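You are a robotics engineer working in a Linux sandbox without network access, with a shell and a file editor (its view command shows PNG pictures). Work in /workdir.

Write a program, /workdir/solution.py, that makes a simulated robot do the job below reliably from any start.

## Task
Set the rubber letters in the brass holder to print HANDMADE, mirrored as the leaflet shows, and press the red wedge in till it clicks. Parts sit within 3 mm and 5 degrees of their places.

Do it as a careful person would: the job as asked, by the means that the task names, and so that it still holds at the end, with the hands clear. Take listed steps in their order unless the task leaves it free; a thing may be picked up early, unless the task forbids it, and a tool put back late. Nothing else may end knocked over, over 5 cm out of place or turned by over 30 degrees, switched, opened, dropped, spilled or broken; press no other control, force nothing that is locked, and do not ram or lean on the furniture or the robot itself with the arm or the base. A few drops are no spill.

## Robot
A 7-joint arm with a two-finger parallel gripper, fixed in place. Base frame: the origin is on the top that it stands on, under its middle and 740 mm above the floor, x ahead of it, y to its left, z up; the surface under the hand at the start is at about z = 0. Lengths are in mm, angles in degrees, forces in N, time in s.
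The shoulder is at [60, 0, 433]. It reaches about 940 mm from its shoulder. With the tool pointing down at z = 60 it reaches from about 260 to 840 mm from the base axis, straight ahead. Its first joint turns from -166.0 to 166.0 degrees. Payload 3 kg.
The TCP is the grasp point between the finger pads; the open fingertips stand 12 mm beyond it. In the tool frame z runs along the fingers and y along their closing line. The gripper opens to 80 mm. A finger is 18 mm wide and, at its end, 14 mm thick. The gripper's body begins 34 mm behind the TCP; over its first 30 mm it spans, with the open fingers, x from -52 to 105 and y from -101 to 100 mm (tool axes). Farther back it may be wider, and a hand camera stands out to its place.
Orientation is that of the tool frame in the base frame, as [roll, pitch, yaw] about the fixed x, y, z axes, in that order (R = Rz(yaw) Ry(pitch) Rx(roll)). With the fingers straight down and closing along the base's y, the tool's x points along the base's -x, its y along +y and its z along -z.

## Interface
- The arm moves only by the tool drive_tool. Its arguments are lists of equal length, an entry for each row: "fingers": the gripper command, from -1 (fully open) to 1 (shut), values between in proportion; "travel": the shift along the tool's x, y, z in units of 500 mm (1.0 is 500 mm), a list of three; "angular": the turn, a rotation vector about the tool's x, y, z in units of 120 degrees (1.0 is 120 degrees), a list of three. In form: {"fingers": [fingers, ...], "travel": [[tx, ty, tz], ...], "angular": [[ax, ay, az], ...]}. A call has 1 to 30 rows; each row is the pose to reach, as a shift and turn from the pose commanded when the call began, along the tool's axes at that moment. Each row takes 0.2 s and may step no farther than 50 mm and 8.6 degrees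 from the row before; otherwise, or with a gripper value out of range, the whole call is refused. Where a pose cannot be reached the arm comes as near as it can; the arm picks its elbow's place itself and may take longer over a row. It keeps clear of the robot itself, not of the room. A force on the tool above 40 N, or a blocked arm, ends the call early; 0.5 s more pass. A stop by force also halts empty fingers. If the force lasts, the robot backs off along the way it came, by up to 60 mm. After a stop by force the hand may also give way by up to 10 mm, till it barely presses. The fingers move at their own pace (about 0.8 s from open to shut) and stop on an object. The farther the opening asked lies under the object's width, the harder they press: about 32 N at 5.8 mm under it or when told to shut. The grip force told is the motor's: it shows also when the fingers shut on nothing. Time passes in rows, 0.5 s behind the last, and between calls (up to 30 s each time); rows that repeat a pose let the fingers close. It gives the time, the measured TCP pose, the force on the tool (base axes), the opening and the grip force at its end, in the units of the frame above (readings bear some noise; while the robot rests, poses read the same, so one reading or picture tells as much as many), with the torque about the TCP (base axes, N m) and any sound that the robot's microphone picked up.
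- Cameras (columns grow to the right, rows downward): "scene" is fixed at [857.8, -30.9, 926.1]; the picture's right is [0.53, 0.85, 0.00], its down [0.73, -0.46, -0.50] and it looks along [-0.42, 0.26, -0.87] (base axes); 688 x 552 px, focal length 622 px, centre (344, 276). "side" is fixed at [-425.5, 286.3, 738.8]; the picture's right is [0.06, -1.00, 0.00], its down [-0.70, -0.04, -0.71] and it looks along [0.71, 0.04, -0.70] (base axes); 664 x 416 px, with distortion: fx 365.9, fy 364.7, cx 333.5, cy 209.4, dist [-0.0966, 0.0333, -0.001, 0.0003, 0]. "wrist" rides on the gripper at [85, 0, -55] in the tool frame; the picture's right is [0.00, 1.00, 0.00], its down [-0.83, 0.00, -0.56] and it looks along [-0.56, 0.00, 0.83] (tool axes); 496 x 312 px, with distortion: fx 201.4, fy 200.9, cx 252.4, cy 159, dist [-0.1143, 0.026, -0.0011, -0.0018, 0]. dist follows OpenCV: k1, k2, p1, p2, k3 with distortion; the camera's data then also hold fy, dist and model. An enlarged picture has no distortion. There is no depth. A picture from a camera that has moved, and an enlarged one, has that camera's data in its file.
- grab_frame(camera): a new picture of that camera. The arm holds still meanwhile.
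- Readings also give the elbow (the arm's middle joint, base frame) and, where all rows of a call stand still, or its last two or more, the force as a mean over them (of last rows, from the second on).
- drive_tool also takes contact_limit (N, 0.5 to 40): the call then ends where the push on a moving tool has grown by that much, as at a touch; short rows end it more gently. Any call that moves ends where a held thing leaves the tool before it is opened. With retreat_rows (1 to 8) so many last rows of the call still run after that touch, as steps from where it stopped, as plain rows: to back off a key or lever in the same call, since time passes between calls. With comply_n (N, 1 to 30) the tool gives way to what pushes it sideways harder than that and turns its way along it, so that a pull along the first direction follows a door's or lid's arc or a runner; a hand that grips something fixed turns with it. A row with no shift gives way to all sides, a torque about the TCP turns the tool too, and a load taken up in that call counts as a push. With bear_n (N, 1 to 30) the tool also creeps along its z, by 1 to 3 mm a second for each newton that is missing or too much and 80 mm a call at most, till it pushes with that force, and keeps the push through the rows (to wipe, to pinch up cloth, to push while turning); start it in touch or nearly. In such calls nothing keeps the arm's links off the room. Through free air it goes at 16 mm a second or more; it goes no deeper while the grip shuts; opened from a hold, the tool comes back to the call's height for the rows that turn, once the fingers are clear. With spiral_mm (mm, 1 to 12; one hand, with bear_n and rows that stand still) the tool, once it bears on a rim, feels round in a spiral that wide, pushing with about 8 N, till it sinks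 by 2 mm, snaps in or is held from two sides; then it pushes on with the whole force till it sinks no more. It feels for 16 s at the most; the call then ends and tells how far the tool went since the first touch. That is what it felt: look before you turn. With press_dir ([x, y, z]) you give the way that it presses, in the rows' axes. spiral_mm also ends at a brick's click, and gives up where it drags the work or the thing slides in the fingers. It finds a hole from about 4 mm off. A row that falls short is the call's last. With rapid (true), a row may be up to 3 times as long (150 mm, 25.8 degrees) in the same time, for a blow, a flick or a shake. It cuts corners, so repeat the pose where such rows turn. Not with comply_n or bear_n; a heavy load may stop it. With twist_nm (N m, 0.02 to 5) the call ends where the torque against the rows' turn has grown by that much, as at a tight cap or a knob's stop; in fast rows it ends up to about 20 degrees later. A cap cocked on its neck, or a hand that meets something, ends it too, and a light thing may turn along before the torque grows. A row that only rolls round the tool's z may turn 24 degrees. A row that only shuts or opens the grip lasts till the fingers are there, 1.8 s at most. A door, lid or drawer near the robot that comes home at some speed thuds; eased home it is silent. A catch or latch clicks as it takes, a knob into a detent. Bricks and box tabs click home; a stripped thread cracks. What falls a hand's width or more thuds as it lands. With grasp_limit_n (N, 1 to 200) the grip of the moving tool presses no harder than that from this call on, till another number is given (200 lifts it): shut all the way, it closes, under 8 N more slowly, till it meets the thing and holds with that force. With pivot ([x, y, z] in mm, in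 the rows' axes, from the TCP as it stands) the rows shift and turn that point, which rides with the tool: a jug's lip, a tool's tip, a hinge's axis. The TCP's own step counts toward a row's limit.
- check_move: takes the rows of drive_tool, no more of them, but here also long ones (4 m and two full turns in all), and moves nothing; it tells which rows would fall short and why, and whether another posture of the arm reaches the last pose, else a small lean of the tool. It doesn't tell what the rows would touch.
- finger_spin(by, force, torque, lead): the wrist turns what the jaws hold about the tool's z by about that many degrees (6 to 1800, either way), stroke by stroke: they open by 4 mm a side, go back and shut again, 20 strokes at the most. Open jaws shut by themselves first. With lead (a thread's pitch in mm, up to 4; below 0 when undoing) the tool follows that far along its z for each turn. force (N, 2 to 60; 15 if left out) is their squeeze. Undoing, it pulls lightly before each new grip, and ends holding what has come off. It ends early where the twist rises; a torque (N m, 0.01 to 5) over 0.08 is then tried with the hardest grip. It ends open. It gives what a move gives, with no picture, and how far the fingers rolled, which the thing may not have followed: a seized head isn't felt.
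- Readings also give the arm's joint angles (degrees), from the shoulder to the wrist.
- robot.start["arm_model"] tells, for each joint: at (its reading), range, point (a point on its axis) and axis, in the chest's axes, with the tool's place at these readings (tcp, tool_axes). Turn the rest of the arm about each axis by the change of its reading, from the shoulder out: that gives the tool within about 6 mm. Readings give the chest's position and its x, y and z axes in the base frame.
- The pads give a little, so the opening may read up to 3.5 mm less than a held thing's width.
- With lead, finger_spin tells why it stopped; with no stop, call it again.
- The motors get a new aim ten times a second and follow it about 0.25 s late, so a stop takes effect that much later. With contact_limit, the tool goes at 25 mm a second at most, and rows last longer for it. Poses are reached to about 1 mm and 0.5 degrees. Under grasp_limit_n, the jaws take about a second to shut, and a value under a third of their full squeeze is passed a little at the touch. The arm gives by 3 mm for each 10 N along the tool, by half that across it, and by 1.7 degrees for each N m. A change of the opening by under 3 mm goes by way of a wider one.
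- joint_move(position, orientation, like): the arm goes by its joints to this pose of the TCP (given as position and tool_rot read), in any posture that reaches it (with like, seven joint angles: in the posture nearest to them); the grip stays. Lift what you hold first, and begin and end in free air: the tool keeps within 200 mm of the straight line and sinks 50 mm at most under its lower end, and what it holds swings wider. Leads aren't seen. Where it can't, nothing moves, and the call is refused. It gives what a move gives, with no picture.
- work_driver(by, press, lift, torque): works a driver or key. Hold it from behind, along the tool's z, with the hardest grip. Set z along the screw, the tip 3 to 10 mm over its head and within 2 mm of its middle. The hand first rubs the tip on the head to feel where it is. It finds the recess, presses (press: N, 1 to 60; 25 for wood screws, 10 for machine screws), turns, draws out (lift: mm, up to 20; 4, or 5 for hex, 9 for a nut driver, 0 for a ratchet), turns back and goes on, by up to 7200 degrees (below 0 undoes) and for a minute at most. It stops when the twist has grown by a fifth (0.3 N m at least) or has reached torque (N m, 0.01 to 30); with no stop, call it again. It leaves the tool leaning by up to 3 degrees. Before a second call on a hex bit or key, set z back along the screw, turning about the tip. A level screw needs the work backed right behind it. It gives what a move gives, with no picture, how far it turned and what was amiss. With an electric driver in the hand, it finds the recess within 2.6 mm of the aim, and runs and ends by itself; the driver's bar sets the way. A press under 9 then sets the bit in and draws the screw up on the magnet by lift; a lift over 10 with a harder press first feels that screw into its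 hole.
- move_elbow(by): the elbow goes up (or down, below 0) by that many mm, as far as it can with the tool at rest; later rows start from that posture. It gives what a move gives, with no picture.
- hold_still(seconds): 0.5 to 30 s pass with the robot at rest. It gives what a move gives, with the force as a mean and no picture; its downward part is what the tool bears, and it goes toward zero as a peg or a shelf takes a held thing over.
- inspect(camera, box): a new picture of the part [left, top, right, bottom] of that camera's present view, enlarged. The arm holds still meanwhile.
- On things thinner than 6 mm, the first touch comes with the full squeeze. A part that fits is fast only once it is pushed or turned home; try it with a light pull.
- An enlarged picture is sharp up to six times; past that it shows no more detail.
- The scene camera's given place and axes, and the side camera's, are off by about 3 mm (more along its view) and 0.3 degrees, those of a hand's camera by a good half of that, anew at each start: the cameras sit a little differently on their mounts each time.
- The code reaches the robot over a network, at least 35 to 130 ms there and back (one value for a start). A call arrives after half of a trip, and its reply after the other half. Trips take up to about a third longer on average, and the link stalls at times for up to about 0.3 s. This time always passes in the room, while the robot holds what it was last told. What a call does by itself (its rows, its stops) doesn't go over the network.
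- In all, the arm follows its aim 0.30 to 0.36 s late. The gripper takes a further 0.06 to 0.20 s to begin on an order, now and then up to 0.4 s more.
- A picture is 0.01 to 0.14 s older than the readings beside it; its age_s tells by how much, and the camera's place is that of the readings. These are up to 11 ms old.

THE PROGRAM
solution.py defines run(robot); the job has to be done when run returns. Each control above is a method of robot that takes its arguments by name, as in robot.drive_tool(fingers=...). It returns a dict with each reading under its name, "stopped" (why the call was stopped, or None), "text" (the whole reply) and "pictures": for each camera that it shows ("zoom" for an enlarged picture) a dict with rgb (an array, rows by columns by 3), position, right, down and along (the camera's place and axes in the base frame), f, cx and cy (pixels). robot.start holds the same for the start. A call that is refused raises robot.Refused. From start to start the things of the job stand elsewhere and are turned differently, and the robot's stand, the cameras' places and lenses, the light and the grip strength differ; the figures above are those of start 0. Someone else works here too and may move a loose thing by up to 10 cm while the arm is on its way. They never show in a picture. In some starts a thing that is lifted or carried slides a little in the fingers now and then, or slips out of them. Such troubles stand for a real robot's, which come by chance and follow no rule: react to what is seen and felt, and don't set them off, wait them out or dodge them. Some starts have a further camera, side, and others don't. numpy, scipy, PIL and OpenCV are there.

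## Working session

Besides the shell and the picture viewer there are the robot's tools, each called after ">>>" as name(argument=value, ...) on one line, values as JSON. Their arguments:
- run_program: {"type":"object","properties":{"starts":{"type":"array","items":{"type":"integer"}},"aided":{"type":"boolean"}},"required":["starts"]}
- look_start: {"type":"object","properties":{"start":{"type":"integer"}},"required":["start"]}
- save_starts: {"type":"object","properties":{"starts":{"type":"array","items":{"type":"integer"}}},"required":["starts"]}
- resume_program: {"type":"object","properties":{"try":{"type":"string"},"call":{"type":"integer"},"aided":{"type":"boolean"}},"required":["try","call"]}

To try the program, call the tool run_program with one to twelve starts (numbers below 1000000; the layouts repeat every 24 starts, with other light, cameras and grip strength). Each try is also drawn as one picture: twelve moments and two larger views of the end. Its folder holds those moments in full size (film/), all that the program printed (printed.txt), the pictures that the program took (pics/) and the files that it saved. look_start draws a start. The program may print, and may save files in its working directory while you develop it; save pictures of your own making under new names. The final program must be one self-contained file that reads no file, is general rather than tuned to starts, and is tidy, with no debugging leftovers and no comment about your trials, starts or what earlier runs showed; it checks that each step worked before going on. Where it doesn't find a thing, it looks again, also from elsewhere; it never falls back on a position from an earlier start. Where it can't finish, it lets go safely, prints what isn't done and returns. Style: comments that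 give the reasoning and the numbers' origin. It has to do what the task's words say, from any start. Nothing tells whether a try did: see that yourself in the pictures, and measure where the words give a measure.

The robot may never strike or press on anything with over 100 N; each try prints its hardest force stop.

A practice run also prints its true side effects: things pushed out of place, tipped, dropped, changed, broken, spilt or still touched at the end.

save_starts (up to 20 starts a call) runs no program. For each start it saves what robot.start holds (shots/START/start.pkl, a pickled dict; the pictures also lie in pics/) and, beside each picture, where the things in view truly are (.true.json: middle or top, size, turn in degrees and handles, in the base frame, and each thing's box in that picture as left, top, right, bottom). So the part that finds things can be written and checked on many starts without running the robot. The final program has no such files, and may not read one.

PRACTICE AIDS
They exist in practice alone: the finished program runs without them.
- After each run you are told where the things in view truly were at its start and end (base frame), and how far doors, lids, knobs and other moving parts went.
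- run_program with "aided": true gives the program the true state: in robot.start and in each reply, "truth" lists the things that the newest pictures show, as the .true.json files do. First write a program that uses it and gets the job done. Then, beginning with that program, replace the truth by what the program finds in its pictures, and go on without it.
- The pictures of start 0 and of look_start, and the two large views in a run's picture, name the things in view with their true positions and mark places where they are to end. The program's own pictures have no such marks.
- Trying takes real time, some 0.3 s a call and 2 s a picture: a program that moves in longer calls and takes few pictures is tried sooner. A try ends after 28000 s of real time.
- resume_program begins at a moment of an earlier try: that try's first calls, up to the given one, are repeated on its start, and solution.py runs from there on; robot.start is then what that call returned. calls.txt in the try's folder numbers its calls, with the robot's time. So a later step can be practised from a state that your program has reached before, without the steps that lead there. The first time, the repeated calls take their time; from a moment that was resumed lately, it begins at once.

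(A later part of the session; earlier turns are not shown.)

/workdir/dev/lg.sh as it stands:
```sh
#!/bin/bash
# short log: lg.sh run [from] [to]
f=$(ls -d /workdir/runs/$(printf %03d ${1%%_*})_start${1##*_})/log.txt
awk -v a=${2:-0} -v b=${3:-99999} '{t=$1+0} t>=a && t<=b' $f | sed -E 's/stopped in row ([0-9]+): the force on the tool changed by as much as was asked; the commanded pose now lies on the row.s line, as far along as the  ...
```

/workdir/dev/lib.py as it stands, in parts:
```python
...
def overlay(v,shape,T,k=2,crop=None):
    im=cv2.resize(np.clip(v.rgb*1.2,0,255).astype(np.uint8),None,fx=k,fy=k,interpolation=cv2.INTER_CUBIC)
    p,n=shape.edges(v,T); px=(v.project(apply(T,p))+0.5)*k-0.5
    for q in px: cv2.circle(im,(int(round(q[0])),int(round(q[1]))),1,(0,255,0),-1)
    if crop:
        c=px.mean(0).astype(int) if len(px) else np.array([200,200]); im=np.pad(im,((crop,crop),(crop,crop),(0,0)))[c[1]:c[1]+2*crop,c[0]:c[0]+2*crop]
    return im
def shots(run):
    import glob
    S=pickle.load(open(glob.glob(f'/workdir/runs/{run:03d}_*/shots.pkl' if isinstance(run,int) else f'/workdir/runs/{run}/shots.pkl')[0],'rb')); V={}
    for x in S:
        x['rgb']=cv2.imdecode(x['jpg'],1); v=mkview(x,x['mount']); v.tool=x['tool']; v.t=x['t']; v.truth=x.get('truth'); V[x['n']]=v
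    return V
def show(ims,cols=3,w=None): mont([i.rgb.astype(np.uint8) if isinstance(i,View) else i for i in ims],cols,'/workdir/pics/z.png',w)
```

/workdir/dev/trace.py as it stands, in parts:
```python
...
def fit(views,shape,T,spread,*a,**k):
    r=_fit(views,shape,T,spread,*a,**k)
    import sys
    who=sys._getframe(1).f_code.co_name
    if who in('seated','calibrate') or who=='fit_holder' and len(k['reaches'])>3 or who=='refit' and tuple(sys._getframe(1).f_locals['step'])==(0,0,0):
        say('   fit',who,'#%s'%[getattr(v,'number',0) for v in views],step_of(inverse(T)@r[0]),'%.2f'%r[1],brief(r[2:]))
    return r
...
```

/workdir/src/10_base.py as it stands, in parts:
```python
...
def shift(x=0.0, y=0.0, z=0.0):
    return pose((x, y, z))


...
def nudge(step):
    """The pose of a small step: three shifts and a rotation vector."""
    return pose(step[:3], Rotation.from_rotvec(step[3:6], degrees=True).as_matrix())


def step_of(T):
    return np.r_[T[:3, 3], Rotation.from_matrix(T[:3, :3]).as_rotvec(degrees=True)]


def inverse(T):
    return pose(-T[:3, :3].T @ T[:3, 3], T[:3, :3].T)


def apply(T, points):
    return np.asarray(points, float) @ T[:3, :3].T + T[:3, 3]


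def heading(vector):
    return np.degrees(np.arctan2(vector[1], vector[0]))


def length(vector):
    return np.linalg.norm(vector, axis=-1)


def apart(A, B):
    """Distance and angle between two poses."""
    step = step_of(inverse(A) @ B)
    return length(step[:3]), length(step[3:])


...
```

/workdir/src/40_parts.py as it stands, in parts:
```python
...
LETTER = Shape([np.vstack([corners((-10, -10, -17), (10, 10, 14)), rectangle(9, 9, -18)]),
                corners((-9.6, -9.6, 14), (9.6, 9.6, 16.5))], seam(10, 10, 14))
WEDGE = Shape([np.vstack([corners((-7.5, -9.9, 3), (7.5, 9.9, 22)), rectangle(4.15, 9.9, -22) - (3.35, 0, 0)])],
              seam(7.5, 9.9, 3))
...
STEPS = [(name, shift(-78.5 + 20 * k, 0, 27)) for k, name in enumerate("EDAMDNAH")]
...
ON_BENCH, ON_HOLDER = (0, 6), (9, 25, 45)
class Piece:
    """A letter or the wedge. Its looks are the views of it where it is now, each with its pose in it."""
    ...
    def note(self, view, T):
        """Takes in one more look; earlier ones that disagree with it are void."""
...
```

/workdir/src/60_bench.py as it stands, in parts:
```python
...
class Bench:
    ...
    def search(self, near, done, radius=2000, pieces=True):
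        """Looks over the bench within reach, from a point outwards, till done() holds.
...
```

```bash
cd /workdir/dev; cat > t_seat.py <<'EOF'
from lib import *
import re
def cases(run):
    H=None; step=None; out=[]
    for l in open(f'/workdir/runs/{run}/log.txt'):
        m=re.search(r'(track_holder|spot_holder).*-> True \[([^\]]*)\]',l)
        if m: H=nudge(np.array(m.group(2).split(),float))
        m=re.search(r'seated \((\d)\)',l)
        if m: step=int(m.group(1))
        m=re.search(r'fit seated #\[(\d+)\]',l)
        if m and H is not None and not (out and out[-1][0]==int(m.group(1))): out.append([int(m.group(1)),step,H,False])
        if 'seated -> <' in l and out: out[-1][3]=True
    return out
if __name__=='__main__':
  import os
  for d in sorted(glob.glob('/workdir/runs/0[12][08]_start*')):
    run=d.split('/')[-1]
    if not os.path.exists(d+'/shots.pkl') or run<'018': continue
    C=cases(run); bad=[c for c in C if not c[3]]
    print(run,len(C),[(c[0],STEPS[c[1]][0]) for c in bad])
EOF
OMP_NUM_THREADS=1 python t_seat.py; sed -n 1,80p ../src/10_base.py
```

```text
018_start1 26 [(37, 'E'), (44, 'D'), (51, 'A'), (59, 'M'), (66, 'D'), (73, 'N'), (80, 'A'), (87, 'H'), (89, 'E'), (90, 'D'), (91, 'A'), (93, 'M'), (94, 'D'), (95, 'N'), (97, 'A'), (98, 'H'), (106, 'wedge'), (108, 'E'), (109, 'D'), (110, 'A'), (112, 'M'), (113, 'D'), (114, 'N'), (116, 'A'), (117, 'H'), (118, 'wedge')]
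018_start10 26 [(43, 'E'), (52, 'D'), (59, 'A'), (66, 'M'), (73, 'D'), (80, 'N'), (93, 'A'), (100, 'H'), (102, 'E'), (103, 'D'), (104, 'A'), (106, 'M'), (107, 'D'), (108, 'N'), (110, 'A'), (111, 'H'), (119, 'wedge'), (121, 'E'), (122, 'D'), (123, 'A'), (125, 'M'), (126, 'D'), (127, 'N'), (129, 'A'), (130, 'H'), (131, 'wedge')]
018_start11 26 [(44, 'E'), (54, 'D'), (62, 'A'), (69, 'M'), (82, 'D'), (89, 'N'), (102, 'A'), (109, 'H'), (111, 'E'), (112, 'D'), (113, 'A'), (115, 'M'), (116, 'D'), (117, 'N'), (119, 'A'), (120, 'H'), (139, 'wedge'), (141, 'E'), (142, 'D'), (143, 'A'), (145, 'M'), (146, 'D'), (147, 'N'), (149, 'A'), (150, 'H'), (151, 'wedge')]
018_start12 16 [(43, 'E'), (50, 'D'), (57, 'A'), (64, 'M'), (73, 'D'), (81, 'N'), (88, 'A'), (96, 'H'), (98, 'E'), (99, 'D'), (100, 'A'), (102, 'M'), (103, 'D'), (104, 'N'), (106, 'A'), (107, 'H')]
018_start13 26 [(43, 'E'), (57, 'D'), (64, 'A'), (71, 'M'), (79, 'D'), (87, 'N'), (109, 'A'), (116, 'H'), (118, 'E'), (119, 'D'), (120, 'A'), (122, 'M'), (123, 'D'), (124, 'N'), (126, 'A'), (127, 'H'), (135, 'wedge'), (137, 'E'), (138, 'D'), (139, 'A'), (141, 'M'), (142, 'D'), (143, 'N'), (145, 'A'), (146, 'H'), (147, 'wedge')]
018_start15 31 [(45, 'E'), (52, 'D'), (60, 'A'), (62, 'A'), (69, 'M'), (71, 'M'), (81, 'D'), (88, 'N'), (90, 'N'), (105, 'A'), (112, 'H'), (114, 'H'), (122, 'H'), (124, 'E'), (125, 'D'), (126, 'A'), (128, 'M'), (129, 'D'), (130, 'N'), (132, 'A'), (133, 'H'), (253, 'wedge'), (255, 'E'), (256, 'D'), (257, 'A'), (259, 'M'), (260, 'D'), (261, 'N'), (263, 'A'), (264, 'H'), (265, 'wedge')]
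018_start23 26 [(54, 'E'), (61, 'D'), (68, 'A'), (75, 'M'), (82, 'D'), (89, 'N'), (98, 'A'), (106, 'H'), (108, 'E'), (109, 'D'), (110, 'A'), (112, 'M'), (113, 'D'), (114, 'N'), (116, 'A'), (117, 'H'), (127, 'wedge'), (129, 'E'), (130, 'D'), (131, 'A'), (133, 'M'), (134, 'D'), (135, 'N'), (137, 'A'), (138, 'H'), (139, 'wedge')]
018_start3 42 [(42, 'E'), (49, 'D'), (57, 'A'), (64, 'M'), (71, 'D'), (79, 'N'), (88, 'A'), (96, 'H'), (98, 'E'), (99, 'D'), (100, 'A'), (102, 'M'), (103, 'D'), (104, 'N'), (106, 'A'), (107, 'H'), (127, 'E'), (128, 'D'), (129, 'A'), (131, 'M'), (132, 'D'), (133, 'N'), (135, 'A'), (136, 'H'), (141, 'E'), (142, 'D'), (143, 'A'), (145, 'M'), (146, 'D'), (147, 'N'), (149, 'A'), (150, 'H'), (168, 'wedge'), (170, 'E'), (171, 'D'), (172, 'A'), (174, 'M'), (175, 'D'), (176, 'N'), (178, 'A'), (179, 'H'), (180, 'wedge')]
018_start4 26 [(40, 'E'), (47, 'D'), (56, 'A'), (63, 'M'), (70, 'D'), (80, 'N'), (87, 'A'), (95, 'H'), (97, 'E'), (98, 'D'), (99, 'A'), (101, 'M'), (102, 'D'), (103, 'N'), (105, 'A'), (106, 'H'), (114, 'wedge'), (116, 'E'), (117, 'D'), (118, 'A'), (120, 'M'), (121, 'D'), (122, 'N'), (124, 'A'), (125, 'H'), (126, 'wedge')]
018_start5 28 [(46, 'E'), (54, 'D'), (62, 'A'), (70, 'M'), (77, 'D'), (86, 'N'), (88, 'N'), (95, 'A'), (109, 'H'), (111, 'H'), (113, 'E'), (114, 'D'), (115, 'A'), (117, 'M'), (118, 'D'), (119, 'N'), (121, 'A'), (122, 'H'), (137, 'wedge'), (139, 'E'), (140, 'D'), (141, 'A'), (143, 'M'), (144, 'D'), (145, 'N'), (147, 'A'), (148, 'H'), (149, 'wedge')]
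018_start8 27 [(71, 'E'), (78, 'D'), (86, 'A'), (104, 'M'), (119, 'D'), (126, 'N'), (128, 'N'), (135, 'A'), (142, 'H'), (144, 'E'), (145, 'D'), (146, 'A'), (148, 'M'), (149, 'D'), (150, 'N'), (152, 'A'), (153, 'H'), (160, 'wedge'), (162, 'E'), (163, 'D'), (164, 'A'), (166, 'M'), (167, 'D'), (168, 'N'), (170, 'A'), (171, 'H'), (172, 'wedge')]
018_start9 27 [(43, 'E'), (50, 'D'), (69, 'A'), (76, 'M'), (83, 'D'), (104, 'N'), (106, 'N'), (113, 'A'), (120, 'H'), (122, 'E'), (123, 'D'), (124, 'A'), (126, 'M'), (127, 'D'), (128, 'N'), (130, 'A'), (131, 'H'), (144, 'wedge'), (146, 'E'), (147, 'D'), (148, 'A'), (150, 'M'), (151, 'D'), (152, 'N'), (154, 'A'), (155, 'H'), (156, 'wedge')]
020_start16 26 [(40, 'E'), (47, 'D'), (54, 'A'), (62, 'M'), (72, 'D'), (80, 'N'), (87, 'A'), (94, 'H'), (96, 'E'), (97, 'D'), (98, 'A'), (100, 'M'), (101, 'D'), (102, 'N'), (104, 'A'), (105, 'H'), (112, 'wedge'), (114, 'E'), (115, 'D'), (116, 'A'), (118, 'M'), (119, 'D'), (120, 'N'), (122, 'A'), (123, 'H'), (124, 'wedge')]
020_start17 3 [(51, 'E'), (64, 'D'), (71, 'A')]
020_start20 26 [(46, 'E'), (53, 'D'), (60, 'A'), (67, 'M'), (80, 'D'), (87, 'N'), (94, 'A'), (103, 'H'), (105, 'E'), (106, 'D'), (107, 'A'), (109, 'M'), (110, 'D'), (111, 'N'), (113, 'A'), (114, 'H'), (121, 'wedge'), (123, 'E'), (124, 'D'), (125, 'A'), (127, 'M'), (128, 'D'), (129, 'N'), (131, 'A'), (132, 'H'), (133, 'wedge')]
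020_start21 36 [(38, 'E'), (45, 'D'), (52, 'A'), (65, 'M'), (67, 'M'), (75, 'M'), (77, 'M'), (85, 'D'), (93, 'N'), (100, 'A'), (107, 'H'), (109, 'H'), (111, 'E'), (112, 'D'), (113, 'A'), (115, 'M'), (116, 'D'), (118, 'D'), (119, 'D'), (121, 'D'), (122, 'N'), (123, 'A'), (124, 'H'), (126, 'E'), (127, 'D'), (128, 'A'), (130, 'M'), (131, 'D'), (132, 'N'), (134, 'A'), (135, 'H'), (142, 'wedge'), (144, 'E'), (145, 'D'), (146, 'A'), (148, 'M')]
020_start22 26 [(38, 'E'), (50, 'D'), (57, 'A'), (64, 'M'), (72, 'D'), (79, 'N'), (86, 'A'), (94, 'H'), (96, 'E'), (97, 'D'), (98, 'A'), (100, 'M'), (101, 'D'), (102, 'N'), (104, 'A'), (105, 'H'), (114, 'wedge'), (116, 'E'), (117, 'D'), (118, 'A'), (120, 'M'), (121, 'D'), (122, 'N'), (124, 'A'), (125, 'H'), (126, 'wedge')]
020_start24 26 [(49, 'E'), (56, 'D'), (70, 'A'), (88, 'M'), (103, 'D'), (110, 'N'), (131, 'A'), (142, 'H'), (144, 'E'), (145, 'D'), (146, 'A'), (148, 'M'), (149, 'D'), (150, 'N'), (152, 'A'), (153, 'H'), (163, 'wedge'), (165, 'E'), (166, 'D'), (167, 'A'), (169, 'M'), (170, 'D'), (171, 'N'), (173, 'A'), (174, 'H'), (175, 'wedge')]
020_start26 26 [(52, 'E'), (62, 'D'), (69, 'A'), (76, 'M'), (86, 'D'), (93, 'N'), (100, 'A'), (110, 'H'), (112, 'E'), (113, 'D'), (114, 'A'), (116, 'M'), (117, 'D'), (118, 'N'), (120, 'A'), (121, 'H'), (129, 'wedge'), (131, 'E'), (132, 'D'), (133, 'A'), (135, 'M'), (136, 'D'), (137, 'N'), (139, 'A'), (140, 'H'), (141, 'wedge')]
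020_start27 157 [(42, 'E'), (49, 'D'), (63, 'A'), (70, 'M'), (72, 'M'), (79, 'D'), (87, 'N'), (96, 'A'), (104, 'H'), (106, 'H'), (114, 'H'), (116, 'H'), (118, 'E'), (119, 'D'), (120, 'A'), (122, 'M'), (123, 'D'), (124, 'N'), (126, 'A'), (127, 'H'), (129, 'H'), (130, 'H'), (132, 'H'), (134, 'E'), (135, 'D'), (136, 'A'), (138, 'M'), (139, 'D'), (140, 'N'), (142, 'A'), (143, 'H'), (145, 'H'), (146, 'H'), (148, 'H'), (150, 'E'), (151, 'D'), (152, 'A'), (154, 'M'), (155, 'D'), (156, 'N'), (158, 'A'), (159, 'H'), (161, 'H'), (162, 'H'), (164, 'H'), (166, 'E'), (167, 'D'), (168, 'A'), (170, 'M'), (171, 'D'), (172, 'N'), (174, 'A'), (175, 'H'), (178, 'H'), (180, 'H'), (182, 'E'), (183, 'D'), (184, 'A'), (186, 'M'), (187, 'D'), (188, 'N'), (190, 'A'), (191, 'H'), (193, 'H'), (194, 'H'), (196, 'H'), (198, 'E'), (199, 'D'), (200, 'A'), (202, 'M'), (203, 'D'), (204, 'N'), (206, 'A'), (207, 'H'), (209, 'H'), (210, 'H'), (212, 'H'), (214, 'E'), (215, 'D'), (216, 'A'), (218, 'M'), (219, 'D'), (220, 'N'), (222, 'A'), (223, 'H'), (226, 'H'), (228, 'H'), (230, 'E'), (231, 'D'), (232, 'A'), (234, 'M'), (235, 'D'), (236, 'N'), (238, 'A'), (239, 'H'), (241, 'H'), (242, 'H'), (244, 'H'), (246, 'E'), (247, 'D'), (248, 'A'), (250, 'M'), (251, 'D'), (252, 'N'), (254, 'A'), (255, 'H'), (257, 'H'), (258, 'H'), (260, 'H'), (262, 'E'), (263, 'D'), (264, 'A'), (266, 'M'), (267, 'D'), (268, 'N'), (270, 'A'), (271, 'H'), (273, 'H'), (274, 'H'), (276, 'H'), (278, 'E'), (279, 'D'), (280, 'A'), (282, 'M'), (283, 'D'), (284, 'N'), (286, 'A'), (287, 'H'), (289, 'H'), (290, 'H'), (292, 'H'), (294, 'E'), (295, 'D'), (296, 'A'), (298, 'M'), (299, 'D'), (300, 'N'), (302, 'A'), (303, 'H'), (305, 'H'), (306, 'H'), (308, 'H'), (310, 'E'), (311, 'D'), (312, 'A'), (314, 'M'), (315, 'D'), (316, 'N'), (318, 'A'), (319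, 'H'), (321, 'H'), (322, 'H'), (324, 'H'), (326, 'E'), (327, 'D'), (328, 'A'), (330, 'M')]
020_start30 30 [(45, 'E'), (47, 'E'), (55, 'E'), (63, 'D'), (70, 'A'), (77, 'M'), (79, 'M'), (92, 'D'), (115, 'N'), (122, 'A'), (124, 'A'), (132, 'H'), (134, 'E'), (135, 'D'), (136, 'A'), (138, 'M'), (139, 'D'), (140, 'N'), (142, 'A'), (143, 'H'), (151, 'wedge'), (153, 'E'), (154, 'D'), (155, 'A'), (157, 'M'), (158, 'D'), (159, 'N'), (161, 'A'), (162, 'H'), (163, 'wedge')]
020_start36 26 [(45, 'E'), (52, 'D'), (59, 'A'), (66, 'M'), (73, 'D'), (80, 'N'), (93, 'A'), (101, 'H'), (103, 'E'), (104, 'D'), (105, 'A'), (107, 'M'), (108, 'D'), (109, 'N'), (111, 'A'), (112, 'H'), (127, 'wedge'), (129, 'E'), (130, 'D'), (131, 'A'), (133, 'M'), (134, 'D'), (135, 'N'), (137, 'A'), (138, 'H'), (139, 'wedge')]
020_start39 28 [(45, 'E'), (52, 'D'), (62, 'A'), (69, 'M'), (71, 'M'), (80, 'D'), (87, 'N'), (89, 'N'), (99, 'A'), (107, 'H'), (109, 'E'), (110, 'D'), (111, 'A'), (113, 'M'), (114, 'D'), (115, 'N'), (117, 'A'), (118, 'H'), (128, 'wedge'), (130, 'E'), (131, 'D'), (132, 'A'), (134, 'M'), (135, 'D'), (136, 'N'), (138, 'A'), (139, 'H'), (140, 'wedge')]
020_start42 30 [(40, 'E'), (47, 'D'), (49, 'D'), (68, 'A'), (75, 'M'), (77, 'M'), (85, 'M'), (87, 'M'), (94, 'D'), (101, 'N'), (110, 'A'), (117, 'H'), (119, 'E'), (120, 'D'), (121, 'A'), (123, 'M'), (124, 'D'), (125, 'N'), (127, 'A'), (128, 'H'), (136, 'wedge'), (138, 'E'), (139, 'D'), (140, 'A'), (142, 'M'), (143, 'D'), (144, 'N'), (146, 'A'), (147, 'H'), (148, 'wedge')]
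"""Sets the rubber letters in the brass holder to print HANDMADE and locks them with the wedge.

Lengths are in mm, angles in degrees, forces in N. A pose is a 4 x 4 matrix into the base frame.
"""
import collections
import copy
import itertools

import cv2
import numpy as np
from scipy.optimize import minimize
from scipy.spatial import ConvexHull
from scipy.spatial.transform import Rotation


# ---------------------------------------------------------------------------------------------
# Poses and pictures
# ---------------------------------------------------------------------------------------------

UP = np.array([0.0, 0.0, 1.0])


def pose(at=(0, 0, 0), rot=None):
    out = np.eye(4)
    out[:3, 3] = at
    if rot is not None:
        out[:3, :3] = rot
    return out


def shift(x=0.0, y=0.0, z=0.0):
    return pose((x, y, z))


def turn(axis, angle):
    return pose(rot=Rotation.from_euler(axis, angle, degrees=True).as_matrix())


def nudge(step):
    """The pose of a small step: three shifts and a rotation vector."""
    return pose(step[:3], Rotation.from_rotvec(step[3:6], degrees=True).as_matrix())


def step_of(T):
    return np.r_[T[:3, 3], Rotation.from_matrix(T[:3, :3]).as_rotvec(degrees=True)]


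def inverse(T):
    return pose(-T[:3, :3].T @ T[:3, 3], T[:3, :3].T)


def apply(T, points):
    return np.asarray(points, float) @ T[:3, :3].T + T[:3, 3]


def heading(vector):
    return np.degrees(np.arctan2(vector[1], vector[0]))


def length(vector):
    return np.linalg.norm(vector, axis=-1)


def apart(A, B):
    """Distance and angle between two poses."""
    step = step_of(inverse(A) @ B)
    return length(step[:3]), length(step[3:])


def corners(low, high):
    return np.array(list(itertools.product(*zip(low, high))), float)


def skin(low, high, pitch):
    """Points all over the faces of a box."""
    axes = [np.linspace(a, b, max(2, int(np.ceil((b - a) / pitch)) + 1)) for a, b in zip(low, high)]
    points = np.array(list(itertools.product(*axes)))
    return points[(np.isclose(points, low) | np.isclose(points, high)).any(1)]
```

```bash
cd /workdir/dev; cat > t_seat.py <<'EOF'
from lib import *
import re,os
def cases(run):
    H=None; step=None; out=[]
    for l in open(f'/workdir/runs/{run}/log.txt'):
        m=re.search(r'(track_holder|spot_holder).*-> True \[([^\]]*)\]',l)
        if m: H=nudge(np.array(m.group(2).split(),float))
        m=re.search(r'seated \((\d)\)',l)
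        if m: step=int(m.group(1))
        m=re.search(r'fit seated #\[(\d+)\]',l)
        if m and H is not None and not (out and out[-1][0]==int(m.group(1))): out.append([int(m.group(1)),step,H,False])
        if re.search(r'seated +-> <',l) and out: out[-1][3]=True
    return out
def allcases():
  for d in sorted(glob.glob('/workdir/runs/0??_start*')):
    run=d.split('/')[-1]
    if not os.path.exists(d+'/shots.pkl') or run<'018': continue
    C=[c for c in cases(run) if c[0]<150 or run!='020_start27']
    yield run,C
if __name__=='__main__':
  ims=[]
  for run,C in allcases():
    bad=[c for c in C if not c[3]]
    if not bad: continue
    V=shots(run)
    for n,step,H,_ in bad:
        v=V[n]; name,slot=STEPS[step]; T=H@slot; shape=WEDGE if name=='wedge' else LETTER
        eye=apply(inverse(T),v.eye); txt=''
        for x in (0,-1.5,1.5):
            found,share=fit([v],shape,T@shift(x),(3,0.3,0.3,0.5,1,0.5),T[:3,:3],(1.5,1.5,1,0.7,0.5))
            p=Piece(shape,found,ON_HOLDER); p.note(v,found); d,a=apart(T,p.pose)
            txt+=' | %.1f %.2f %s d%.1f a%.0f %s'%(step_of(inverse(T)@found)[0],share,p.name,d,a,np.array(getattr(p,'margins',[])).round(2))
        print(run[1:],n,name,'az%.0f el%.0f'%(heading(eye),np.degrees(np.arcsin(eye[2]/length(eye)))),txt)
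        ims.append(overlay(v,shape,T,1,110))
  show(ims[:24],6)
EOF
OMP_NUM_THREADS=1 python t_seat.py
```

```text
18_start15 60 A az178 el59  | -0.1 0.58 None d1.5 a180 [0. 0. 0.] | -2.8 0.62 None d3.2 a180 [0. 0. 0.] | 1.7 0.58 A d1.7 a0 [0.44 0.39 0.44]
18_start15 69 M az178 el66  | 1.7 0.71 None d1.7 a0 [0.05 0.01 0.05] | -1.5 0.75 None d1.5 a180 [0.13 0.13 0.13] | 1.7 0.70 None d1.7 a0 [0.05 0.01 0.05]
18_start15 88 N az180 el59  | -0.5 0.66 None d0.7 a180 [0.1  0.1  0.07] | -0.5 0.66 None d0.7 a180 [0.1  0.1  0.07] | 1.4 0.51 None d1.3 a180 [0.1  0.1  0.04]
18_start15 112 H az180 el60  | 0.6 0.70 None d0.6 a0 [0.28 0.01 0.28] | -3.7 0.65 None d3.7 a0 [0.02 0.   0.02] | 0.7 0.70 None d0.6 a0 [0.28 0.01 0.28]
18_start15 114 H az-90 el56  | 0.6 0.56 H d0.6 a180 [0.3  0.13 0.24] | -0.8 0.68 None d0.8 a0 [0.16 0.16 0.13] | 2.5 0.85 H d2.5 a0 [0.81 0.25 0.24]
18_start5 86 N az-179 el57  | -1.0 0.86 None d1.1 a0 [0.22 0.02 0.22] | -1.0 0.85 None d1.1 a0 [0.22 0.02 0.22] | 0.9 0.90 N d0.8 a1 [0.58 0.18 0.02]
18_start5 109 H az-180 el58  | -0.8 0.88 None d0.8 a0 [0.26 0.03 0.26] | -0.8 0.87 None d0.8 a0 [0.26 0.03 0.26] | 1.3 0.90 H d1.2 a0 [0.57 0.18 0.02]
18_start8 126 N az179 el57  | -0.3 0.87 None d0.3 a0 [0.22 0.03 0.22] | -0.3 0.84 None d0.3 a0 [0.22 0.03 0.22] | 2.0 0.88 N d1.8 a1 [0.56 0.18 0.02]
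18_start9 104 N az-179 el56  | -0.9 0.89 None d1.0 a0 [0.3  0.04 0.24] | -0.9 0.89 None d1.0 a0 [0.3  0.03 0.24] | 1.3 0.93 N d1.2 a1 [0.56 0.16 0.01]
20_start21 65 M az-178 el59  | 0.6 0.87 None d0.5 a0 [0.06 0.   0.06] | -1.6 0.79 None d1.6 a180 [0.1 0.1 0.1] | 0.6 0.84 None d0.6 a0 [0.07 0.01 0.07]
20_start21 67 M az-90 el56  | -0.8 0.67 None d0.8 a180 [0. 0. 0.] | -0.8 0.69 None d0.8 a180 [0. 0. 0.] | 2.3 0.83 M d2.3 a1 [0.7  0.32 0.61]
20_start21 75 M az-179 el57  | -0.8 0.83 None d0.8 a0 [0.13 0.04 0.1 ] | -0.8 0.85 None d0.9 a0 [0.09 0.01 0.07] | 1.2 0.93 M d1.2 a0 [0.56 0.21 0.38]
20_start21 107 H az-179 el60  | -0.5 0.85 R d0.7 a0 [0.23 0.08 0.23] | -0.5 0.86 R d0.7 a0 [0.23 0.07 0.23] | 1.6 0.90 H d1.5 a1 [0.59 0.19 0.02]
20_start21 116 D az-89 el45  | -1.3 0.78 T d1.3 a0 [0.26 0.13 0.16] | -1.3 0.78 T d1.3 a0 [0.26 0.13 0.16] | 1.2 0.73 D d1.3 a0 [0.73 0.09 0.39]
20_start21 118 D az1 el56  | -1.1 0.81 None d1.1 a0 [0.16 0.05 0.02] | -1.7 0.78 None d1.6 a0 [0.15 0.05 0.02] | 2.0 0.90 D d2.0 a0 [0.56 0.08 0.18]
20_start21 119 D az1 el56  | -1.2 0.79 None d1.2 a0 [0.16 0.05 0.02] | -1.7 0.73 None d1.7 a0 [0.15 0.05 0.02] | 2.0 0.88 D d2.0 a0 [0.56 0.07 0.18]
20_start21 148 M az-80 el45  | -0.7 0.63 None d0.8 a180 [0.1 0.1 0.1] | -0.8 0.60 None d0.8 a180 [0.1 0.1 0.1] | 2.0 0.68 M d2.0 a0 [0.68 0.32 0.57]
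20_start27 70 M az-180 el58  | -0.4 0.90 None d0.5 a0 [0.15 0.02 0.07] | -0.5 0.91 None d0.6 a0 [0.13 0.   0.06] | 1.8 0.95 M d1.7 a1 [0.55 0.21 0.33]
20_start27 104 H az-178 el89  | -0.1 0.69 R d0.2 a0 [0.32 0.05 0.31] | -1.2 0.85 None d1.2 a0 [0.06 0.06 0.02] | 2.0 0.95 H d2.0 a0 [0.57 0.15 0.02]
20_start27 106 H az-90 el56  | 0.7 0.71 H d0.8 a0 [0.81 0.28 0.27] | -1.6 0.68 None d1.6 a0 [0.11 0.11 0.11] | 1.6 0.89 H d1.6 a0 [0.85 0.29 0.28]
20_start27 114 H az-179 el58  | -0.4 0.82 None d0.6 a0 [0.25 0.03 0.25] | -0.4 0.81 None d0.6 a0 [0.24 0.03 0.24] | 1.9 0.86 H d1.9 a0 [0.57 0.16 0.02]
20_start27 127 H az-90 el45  | -0.2 0.61 H d0.4 a180 [0.35 0.14 0.1 ] | -1.6 0.73 None d1.6 a0 [0.02 0.02 0.02] | 1.7 0.91 H d1.7 a0 [0.81 0.29 0.29]
20_start27 129 H az180 el56  | -0.4 0.88 None d0.8 a1 [0.28 0.02 0.24] | -0.5 0.87 None d0.8 a0 [0.27 0.03 0.25] | 1.7 0.89 H d1.8 a1 [0.55 0.12 0.02]
20_start27 130 H az180 el56  | -0.4 0.87 None d0.8 a0 [0.27 0.03 0.25] | -0.5 0.84 None d0.8 a0 [0.26 0.03 0.25] | 1.7 0.87 H d1.8 a1 [0.55 0.12 0.02]
20_start27 143 H az-90 el45  | -0.3 0.62 H d0.4 a180 [0.33 0.14 0.13] | -1.5 0.69 None d1.5 a0 [0.03 0.03 0.03] | 1.7 0.91 H d1.7 a0 [0.83 0.3  0.29]
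20_start27 145 H az180 el56  | -0.4 0.88 R d0.7 a0 [0.26 0.05 0.26] | -0.4 0.88 R d0.7 a0 [0.26 0.05 0.26] | 1.7 0.86 H d1.8 a0 [0.55 0.13 0.02]
20_start27 146 H az180 el56  | -0.4 0.87 R d0.7 a0 [0.26 0.04 0.26] | -0.3 0.88 None d0.7 a0 [0.27 0.03 0.25] | 1.7 0.90 H d1.8 a0 [0.55 0.13 0.02]
20_start30 45 E az3 el88  | 0.2 0.94 None d0.2 a0 [0.02 0.   0.02] | 0.2 0.92 None d0.2 a0 [0.02 0.   0.02] | 1.5 0.00 None d1.5 a0 [0.02 0.   0.02]
20_start30 47 E az89 el55  | 0.7 0.69 None d0.7 a0 [0.02 0.   0.02] | 0.6 0.69 None d0.6 a0 [0.02 0.   0.02] | 1.6 0.73 None d1.7 a0 [0.02 0.   0.02]
20_start30 77 M az-180 el58  | -1.0 0.86 None d1.1 a0 [0.14 0.03 0.06] | -1.1 0.86 None d1.2 a0 [0.13 0.03 0.06] | 1.1 0.91 M d1.0 a1 [0.56 0.2  0.32]
20_start30 122 A az179 el57  | -0.9 0.70 None d1.0 a0 [0.16 0.16 0.16] | -1.3 0.73 None d2.0 a180 [0. 0. 0.] | 1.5 0.85 A d1.4 a0 [0.59 0.51 0.59]
20_start39 69 M az-179 el65  | -0.6 0.88 None d0.6 a0 [0.16 0.05 0.08] | -0.7 0.88 None d0.7 a0 [0.08 0.03 0.08] | 1.3 0.83 M d1.2 a0 [0.56 0.23 0.33]
20_start39 87 N az-180 el59  | -0.8 0.85 None d0.8 a0 [0.28 0.01 0.25] | -0.8 0.85 None d0.8 a0 [0.27 0.02 0.24] | 1.3 0.88 N d1.2 a0 [0.56 0.17 0.02]
20_start42 47 D az-1 el54  | -0.7 0.66 None d0.7 a1 [0.16 0.11 0.16] | -0.5 0.77 None d0.5 a1 [0.12 0.08 0.12] | 1.3 0.90 D d1.4 a0 [0.55 0.11 0.21]
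20_start42 75 M az-0 el51  | 0.1 0.69 None d1.3 a180 [0. 0. 0.] | -0.0 0.71 None d1.3 a180 [0. 0. 0.] | 2.2 0.84 M d2.3 a1 [0.46 0.22 0.32]
20_start42 77 M az89 el56  | -0.3 0.70 None d1.5 a180 [0. 0. 0.] | -0.3 0.71 None d1.5 a180 [0. 0. 0.] | 2.9 0.88 M d2.9 a0 [0.53 0.22 0.5 ]
20_start42 85 M az-1 el56  | 0.2 0.81 None d1.3 a180 [0. 0. 0.] | 0.3 0.81 None d1.3 a180 [0. 0. 0.] | 1.6 0.83 M d1.7 a1 [0.48 0.22 0.33]
```

```bash
cd /workdir/dev; W=200 SKIP=xxx ./lg.sh 20_30 | awk 'NR>=38 && NR<=100' | grep -v -E "look |examine" | cut -c1-190; python - <<'EOF'
from lib import *
V=shots('020_start30'); show([V[n] for n in (43,44,45,47,48,55)],3)
EOF
```

```text
 103.8 search -> False 
 103.8 search ([353. 273.4 0. ], .)
 110.4 study (<None? [669.5 406.6 10. ] up[-1.0, 0.0, 0.0] n1 0.01 0.00 0.01>)
 126.7 see -> True #36 <N [669.1 406.3 10.2] up[1.0, 0.0, 0.0] n2 0.61 0.22 0.15> truth ter n err [0.1 1.3 0.2]
 126.7 search -> True 
 126.7 advance ()
 126.7 study (<E [236.2 393.5 18. ] up[0.0, 0.0, 1.0] n1 0.75 0.44 0.45>)
 126.7 grip -> Grip(w20 [ 0. 0. 15. 0. 180. 0.] J[ 66. 26. 0. 147. 0. 8. 18.]) 
 126.7 take (<E [236.2 393.5 18. ] up[0.0, 0.0, 1.0] n1 0.75 0.44 0.45>, Grip(w20 [ 0. 0. 15. 0. 180. 0.] J[ 66. 26. 0. 147. 0. 8. 18.]))
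 142.2 advance ()
 142.2 study (<E [265.1 454.9 18. ] up[0.0, 0.0, 1.0] n1 0.50 0.26 0.27>)
 142.2 grip -> Grip(w20 [ -6. 0. 17. -166.3 0. -68.9] J[ 61. 30. 6. 135. -151. 33. -13.]) 
 142.2 take (<E [265.1 454.9 18. ] up[0.0, 0.0, 1.0] n1 0.50 0.26 0.27>, Grip(w20 [ -6. 0. 17. -166.3 0. -68.9] J[ 61. 30. 6. 135. -151. 33. -13.]))
 157.7 see -> True #40 <E [265.4 455.5 18. ] up[0.0, 0.0, 1.0] n2 0.54 0.30 0.28> truth ter e err [-0.6 0.5 0. ]
 161.8 see -> True #41 <E [265.4 455.8 18. ] up[0.0, 0.0, 1.0] n3 0.55 0.30 0.28> truth ter e err [-0.6 0.8 0. ]
 175.2 take -> Grip(w20 [ -6.5 0. 15.8 166.3 0 68.9] J[ 61. 30. 6. 135. -151. 33. -13.]) 
 175.2 bring (<E [265.4 455.8 18. ] up[0.0, 0.0, 1.0] n3 0.55 0.30 0.28>, Grip(w20 [ -6.5 0. 15.8 166.3 0 68.9] J[ 61. 30. 6. 135. -151. 33. -13.]), [-78.5 0. 27. 0. 0. 0. ])
 175.2 place -> Place([421.9 148.3 27. 0 0. 100.8] True) 
 175.2 find_holder (1)
 187.3 fit fit_holder #[42] [ 0.1 0.1 0. 0. 0 -0.2] 0.69 ()
 187.3 track_holder -> True [406.8 225.3 0 0 0. 100.6] err [-0.2 0.3] -0.4
 187.3 place -> Place([421.3 148.1 27. 0 0. 100.6] True) 
 198.1 ARM gap 178 call [-59. 37. 61. 152. 35. 22. 44.] [422.2, 141.7, 155.3]
 199.3 ARM gap 160 call [-53. 46. 52. 149. 31. 16. 42.] [422.5, 141.6, 105.9]
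 199.3 see_hold (<E [265.4 455.8 18. ] up[0.0, 0.0, 1.0] n3 0.55 0.30 0.28>, Grip(w20 [ -6.5 0. 15.8 166.3 0 68.9] J[ 61. 30. 6. 135. -151. 33. -13.]))
 199.3 fit refit #[44] [-0.1 -0.1 -2.2 0.1 -0.7 0.1] 0.79 ()
 199.3 fit refit #[44] [-0.1 -0.1 -2.2 0.1 -0.7 0.1] 0.79 ()
 199.3 see_hold -> Grip(w20 [ -6.2 0.1 18.8 -164.1 0. -74. ] J[ 61. 30. 6. 135. -151. 33. -13.]) 
 199.3 insert (<E [265.4 455.8 18. ] up[0.0, 0.0, 1.0] n3 0.55 0.30 0.28>, Grip(w20 [ -6.2 0.1 18.8 -164.1 0. -74. ] J[ 61. 30. 6. 135. -151. 33. -13.]), [-78.5 0. 27. 0. 0. 0. ], (([ 0. 0. 
 204.4 ARM gap 136 call [-53. 51. 50. 147. 30. 16. 40.] [422.3, 144.9, 87.9]
 205.4 ARM gap 135 call [-53. 51. 50. 147. 30. 16. 40.] [421.4, 143.6, 87.7]
 208.6 ARM gap 112 call [-51. 55. 47. 145. 29. 15. 38.] [422.1, 145.3, 65.5]
 209.6 ARM gap 112 call [-51. 55. 47. 145. 29. 15. 38.] [421.5, 144.7, 65.4]
 212.2 STOP touch r8 [421.7, 143.5, 56.9] [-0.6, -0.4, -0.5] 19.0 []
 212.2 ARM gap 104 call [-50. 56. 46. 144. 29. 15. 37.] [421.7, 143.5, 56.9]
 213.4 ARM gap 107 call [-50. 56. 46. 144. 29. 15. 38.] [421.7, 144.5, 59.8]
 215.1 ARM gap 115 call [-51. 54. 47. 145. 29. 15. 38.] [421.5, 144.5, 66.6]
 216.1 ARM gap 112 call [-51. 55. 47. 145. 29. 15. 38.] [420.6, 144.9, 65.3]
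 217.1 ARM gap 112 call [-51. 55. 47. 145. 29. 15. 38.] [421.3, 144.2, 65.2]
 218.1 ARM gap 114 call [-51. 54. 47. 145. 29. 15. 38.] [420.7, 143.6, 66.1]
 219.1 ARM gap 114 call [-51. 54. 47. 145. 29. 15. 38.] [420.6, 143.3, 65.6]
 220.2 ARM gap 112 call [-51. 55. 47. 145. 29. 15. 38.] [421.4, 143.9, 65.3]
 221.2 ARM gap 112 call [-51. 55. 47. 145. 29. 15. 38.] [420.4, 144.9, 65.5]
 224.0 STOP touch r8 [421.3, 144.1, 56.8] [1.2, 0.4, 0.8] 19.0 []
 224.0 ARM gap 105 call [-50. 56. 46. 144. 29. 14. 38.] [421.3, 144.1, 56.8]
 225.5 STOP touch r4 [421.2, 143.2, 57.2] [1.2, -1.1, 0.8] 19.0 []
 225.5 ARM gap 106 call [-50. 56. 46. 144. 29. 14. 38.] [421.2, 143.2, 57.2]
 226.5 ARM gap 104 call [-50. 56. 46. 144. 29. 15. 37.] [421.1, 143.2, 57.3]
 228.0 STOP touch r4 [421.9, 143.3, 56.4] [1.5, 0.9, -0.5] 19.0 []
 228.0 ARM gap 103 call [-50. 56. 46. 144. 29. 15. 37.] [421.9, 143.3, 56.4]
 229.9 ARM gap 104 call [-50. 56. 46. 144. 29. 15. 37.] [421.9, 143.3, 56.5]
 231.1 ARM gap 103 call [-50. 56. 46. 144. 29. 15. 37.] [421.9, 143.3, 56.5]
 233.0 ARM gap 132 call [-53. 52. 49. 147. 30. 16. 39.] [421.1, 144.1, 84.7]
```

View /workdir/pics/z.png

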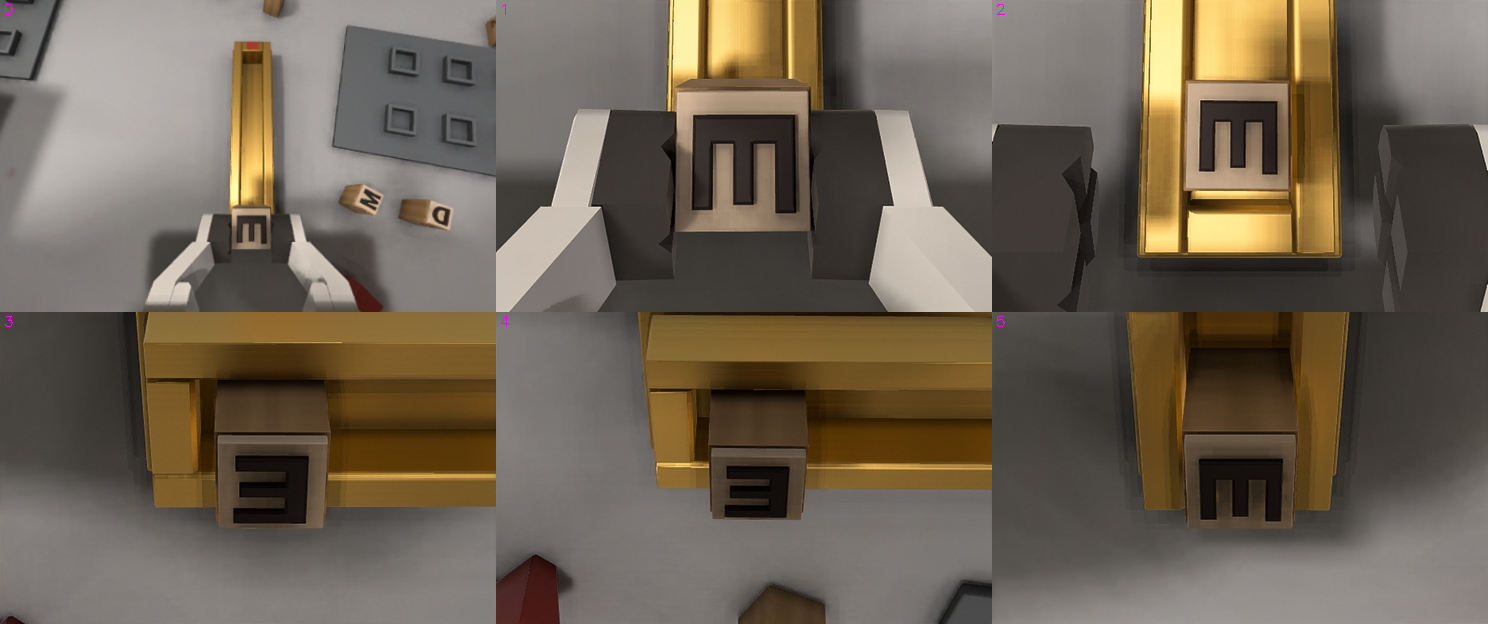

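```bash
cd /workdir/dev; W=230 SKIP=ARM ./lg.sh 20_30 199 300 | grep -v -E "STOP" | cut -c1-200; python - <<'EOF'
from lib import *
V=shots('020_start30'); v=V[47]
for m,h in v.screens:
    if length(m[:3,3]-(421,148,27))<70: print(step_of(m),h)
EOF
```

```text
 199.3 look -> view loose TDSAHAwMNRDO doubts ()
 199.3 see_hold (<E [265.4 455.8 18. ] up[0.0, 0.0, 1.0] n3 0.55 0.30 0.28>, Grip(w20 [ -6.5 0. 15.8 166.3 0 68.9] J[ 61. 30. 6. 135. -151. 33. -13.]))
 199.3 fit refit #[44] [-0.1 -0.1 -2.2 0.1 -0.7 0.1] 0.79 ()
 199.3 fit refit #[44] [-0.1 -0.1 -2.2 0.1 -0.7 0.1] 0.79 ()
 199.3 see_hold -> Grip(w20 [ -6.2 0.1 18.8 -164.1 0. -74. ] J[ 61. 30. 6. 135. -151. 33. -13.]) 
 199.3 insert (<E [265.4 455.8 18. ] up[0.0, 0.0, 1.0] n3 0.55 0.30 0.28>, Grip(w20 [ -6.2 0.1 18.8 -164.1 0. -74. ] J[ 61. 30. 6. 135. -151. 33. -13.]), [-78.5 0. 27. 0. 0. 0. ], (([ 0. 0. 28.], [ 0.
 235.2 insert -> True 
 235.2 advance ()
 235.2 confirm (<E? [420.9 149.5 37.6] up[0.0, 0.0, 1.0] n0 0.55 0.30 0.28>)
 235.2 seated (0)
 235.2 fit seated #[45] [ 0.2 0 0 0. -0.1 0. ] 0.93 ()
 243.8 fit fit_holder #[46] [ 1.1 0.2 0. 0 0 0.1] 0.67 ()
 243.8 track_holder -> True [407. 225.2 0 0 0. 100.9] err [0. 0.2] -0.1
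 243.8 seated (0)
 243.8 fit seated #[47] [ 0.6 0.1 -0.1 -0.1 -0.2 0 ] 0.69 ()
 243.8 confirm -> False 
 243.8 study (<E? [421.5 149.5 37.6] up[0.0, 0.0, 1.0] n0 0.55 0.30 0.28>)
 247.8 see -> True #48 <E [419.2 152.4 27.5] up[0.0, 0.1, 1.0] n1 0.48 0.25 0.44> truth ter e err [-0.8 0.4 0.5]
 247.8 grip -> Grip(w20 [ 0 0 17. 180. 0. 0.] J[ 21. 23. 2. 152. 2. 9. 100.]) 
 247.8 take (<E [419.2 152.4 27.5] up[0.0, 0.1, 1.0] n1 0.48 0.25 0.44>, Grip(w20 [ 0 0 17. 180. 0. 0.] J[ 21. 23. 2. 152. 2. 9. 100.]))
 256.3 look -> view loose TDSAHAwMNRDOE doubts ()
 257.7 see -> True #50 <E [420. 152.3 27.2] up[0.0, 0.0, 1.0] n2 0.52 0.29 0.48> truth ter e err [0 0.3 0.2]
 261.7 see -> True #51 <E [420.1 152.4 27.2] up[0.0, 0.0, 1.0] n3 0.52 0.30 0.49> truth ter e err [0.1 0.4 0.2]
 274.8 take -> Grip(w20 [ 0.3 0 17.1 -180. 0. -0.2] J[ 21. 23. 2. 152. 2. 9. 100.]) 
 274.8 bring (<E [420.1 152.4 27.2] up[0.0, 0.0, 1.0] n3 0.52 0.30 0.49>, Grip(w20 [ 0.3 0 17.1 -180. 0. -0.2] J[ 21. 23. 2. 152. 2. 9. 100.]), [-78.5 0. 27. 0. 0. 0. ])
 274.8 place -> Place([421.9 148.2 27. 0 0. 100.9] True) 
 274.8 find_holder (1)
 277.3 fit fit_holder #[52] [-0.1 0 0. 0. 0 -0.2] 0.74 ()
 277.3 track_holder -> True [407.2 225.3 0 0 0. 100.6] err [0.2 0.3] -0.4
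 277.3 place -> Place([421.7 148.1 27. 0 0. 100.6] True) 
 281.1 look -> view loose TDSAHAwMNRDO doubts ()
 281.1 see_hold (<E [420.1 152.4 27.2] up[0.0, 0.0, 1.0] n3 0.52 0.30 0.49>, Grip(w20 [ 0.3 0 17.1 -180. 0. -0.2] J[ 21. 23. 2. 152. 2. 9. 100.]))
 281.1 fit refit #[54] [-0.3 0. 0. 0.1 -0.2 0. ] 0.92 ()
 281.1 see_hold -> Grip(w20 [ 0.6 0 17.1 -180. 0. 0.2] J[ 21. 23. 2. 152. 2. 9. 100.]) 
 281.1 insert (<E [420.1 152.4 27.2] up[0.0, 0.0, 1.0] n3 0.52 0.30 0.49>, Grip(w20 [ 0.6 0 17.1 -180. 0. 0.2] J[ 21. 23. 2. 152. 2. 9. 100.]), [-78.5 0. 27. 0. 0. 0. ], (([ 0. 0. 28.], [ 0. 0. 63.]),
[421.47 149.53  37.61  -0.01  -0.29 100.87] [10. 10. 18.]
[424.56 134.17  16.51  -0.01   0.01 100.91] [ 4.25 19.    8.5 ]
```

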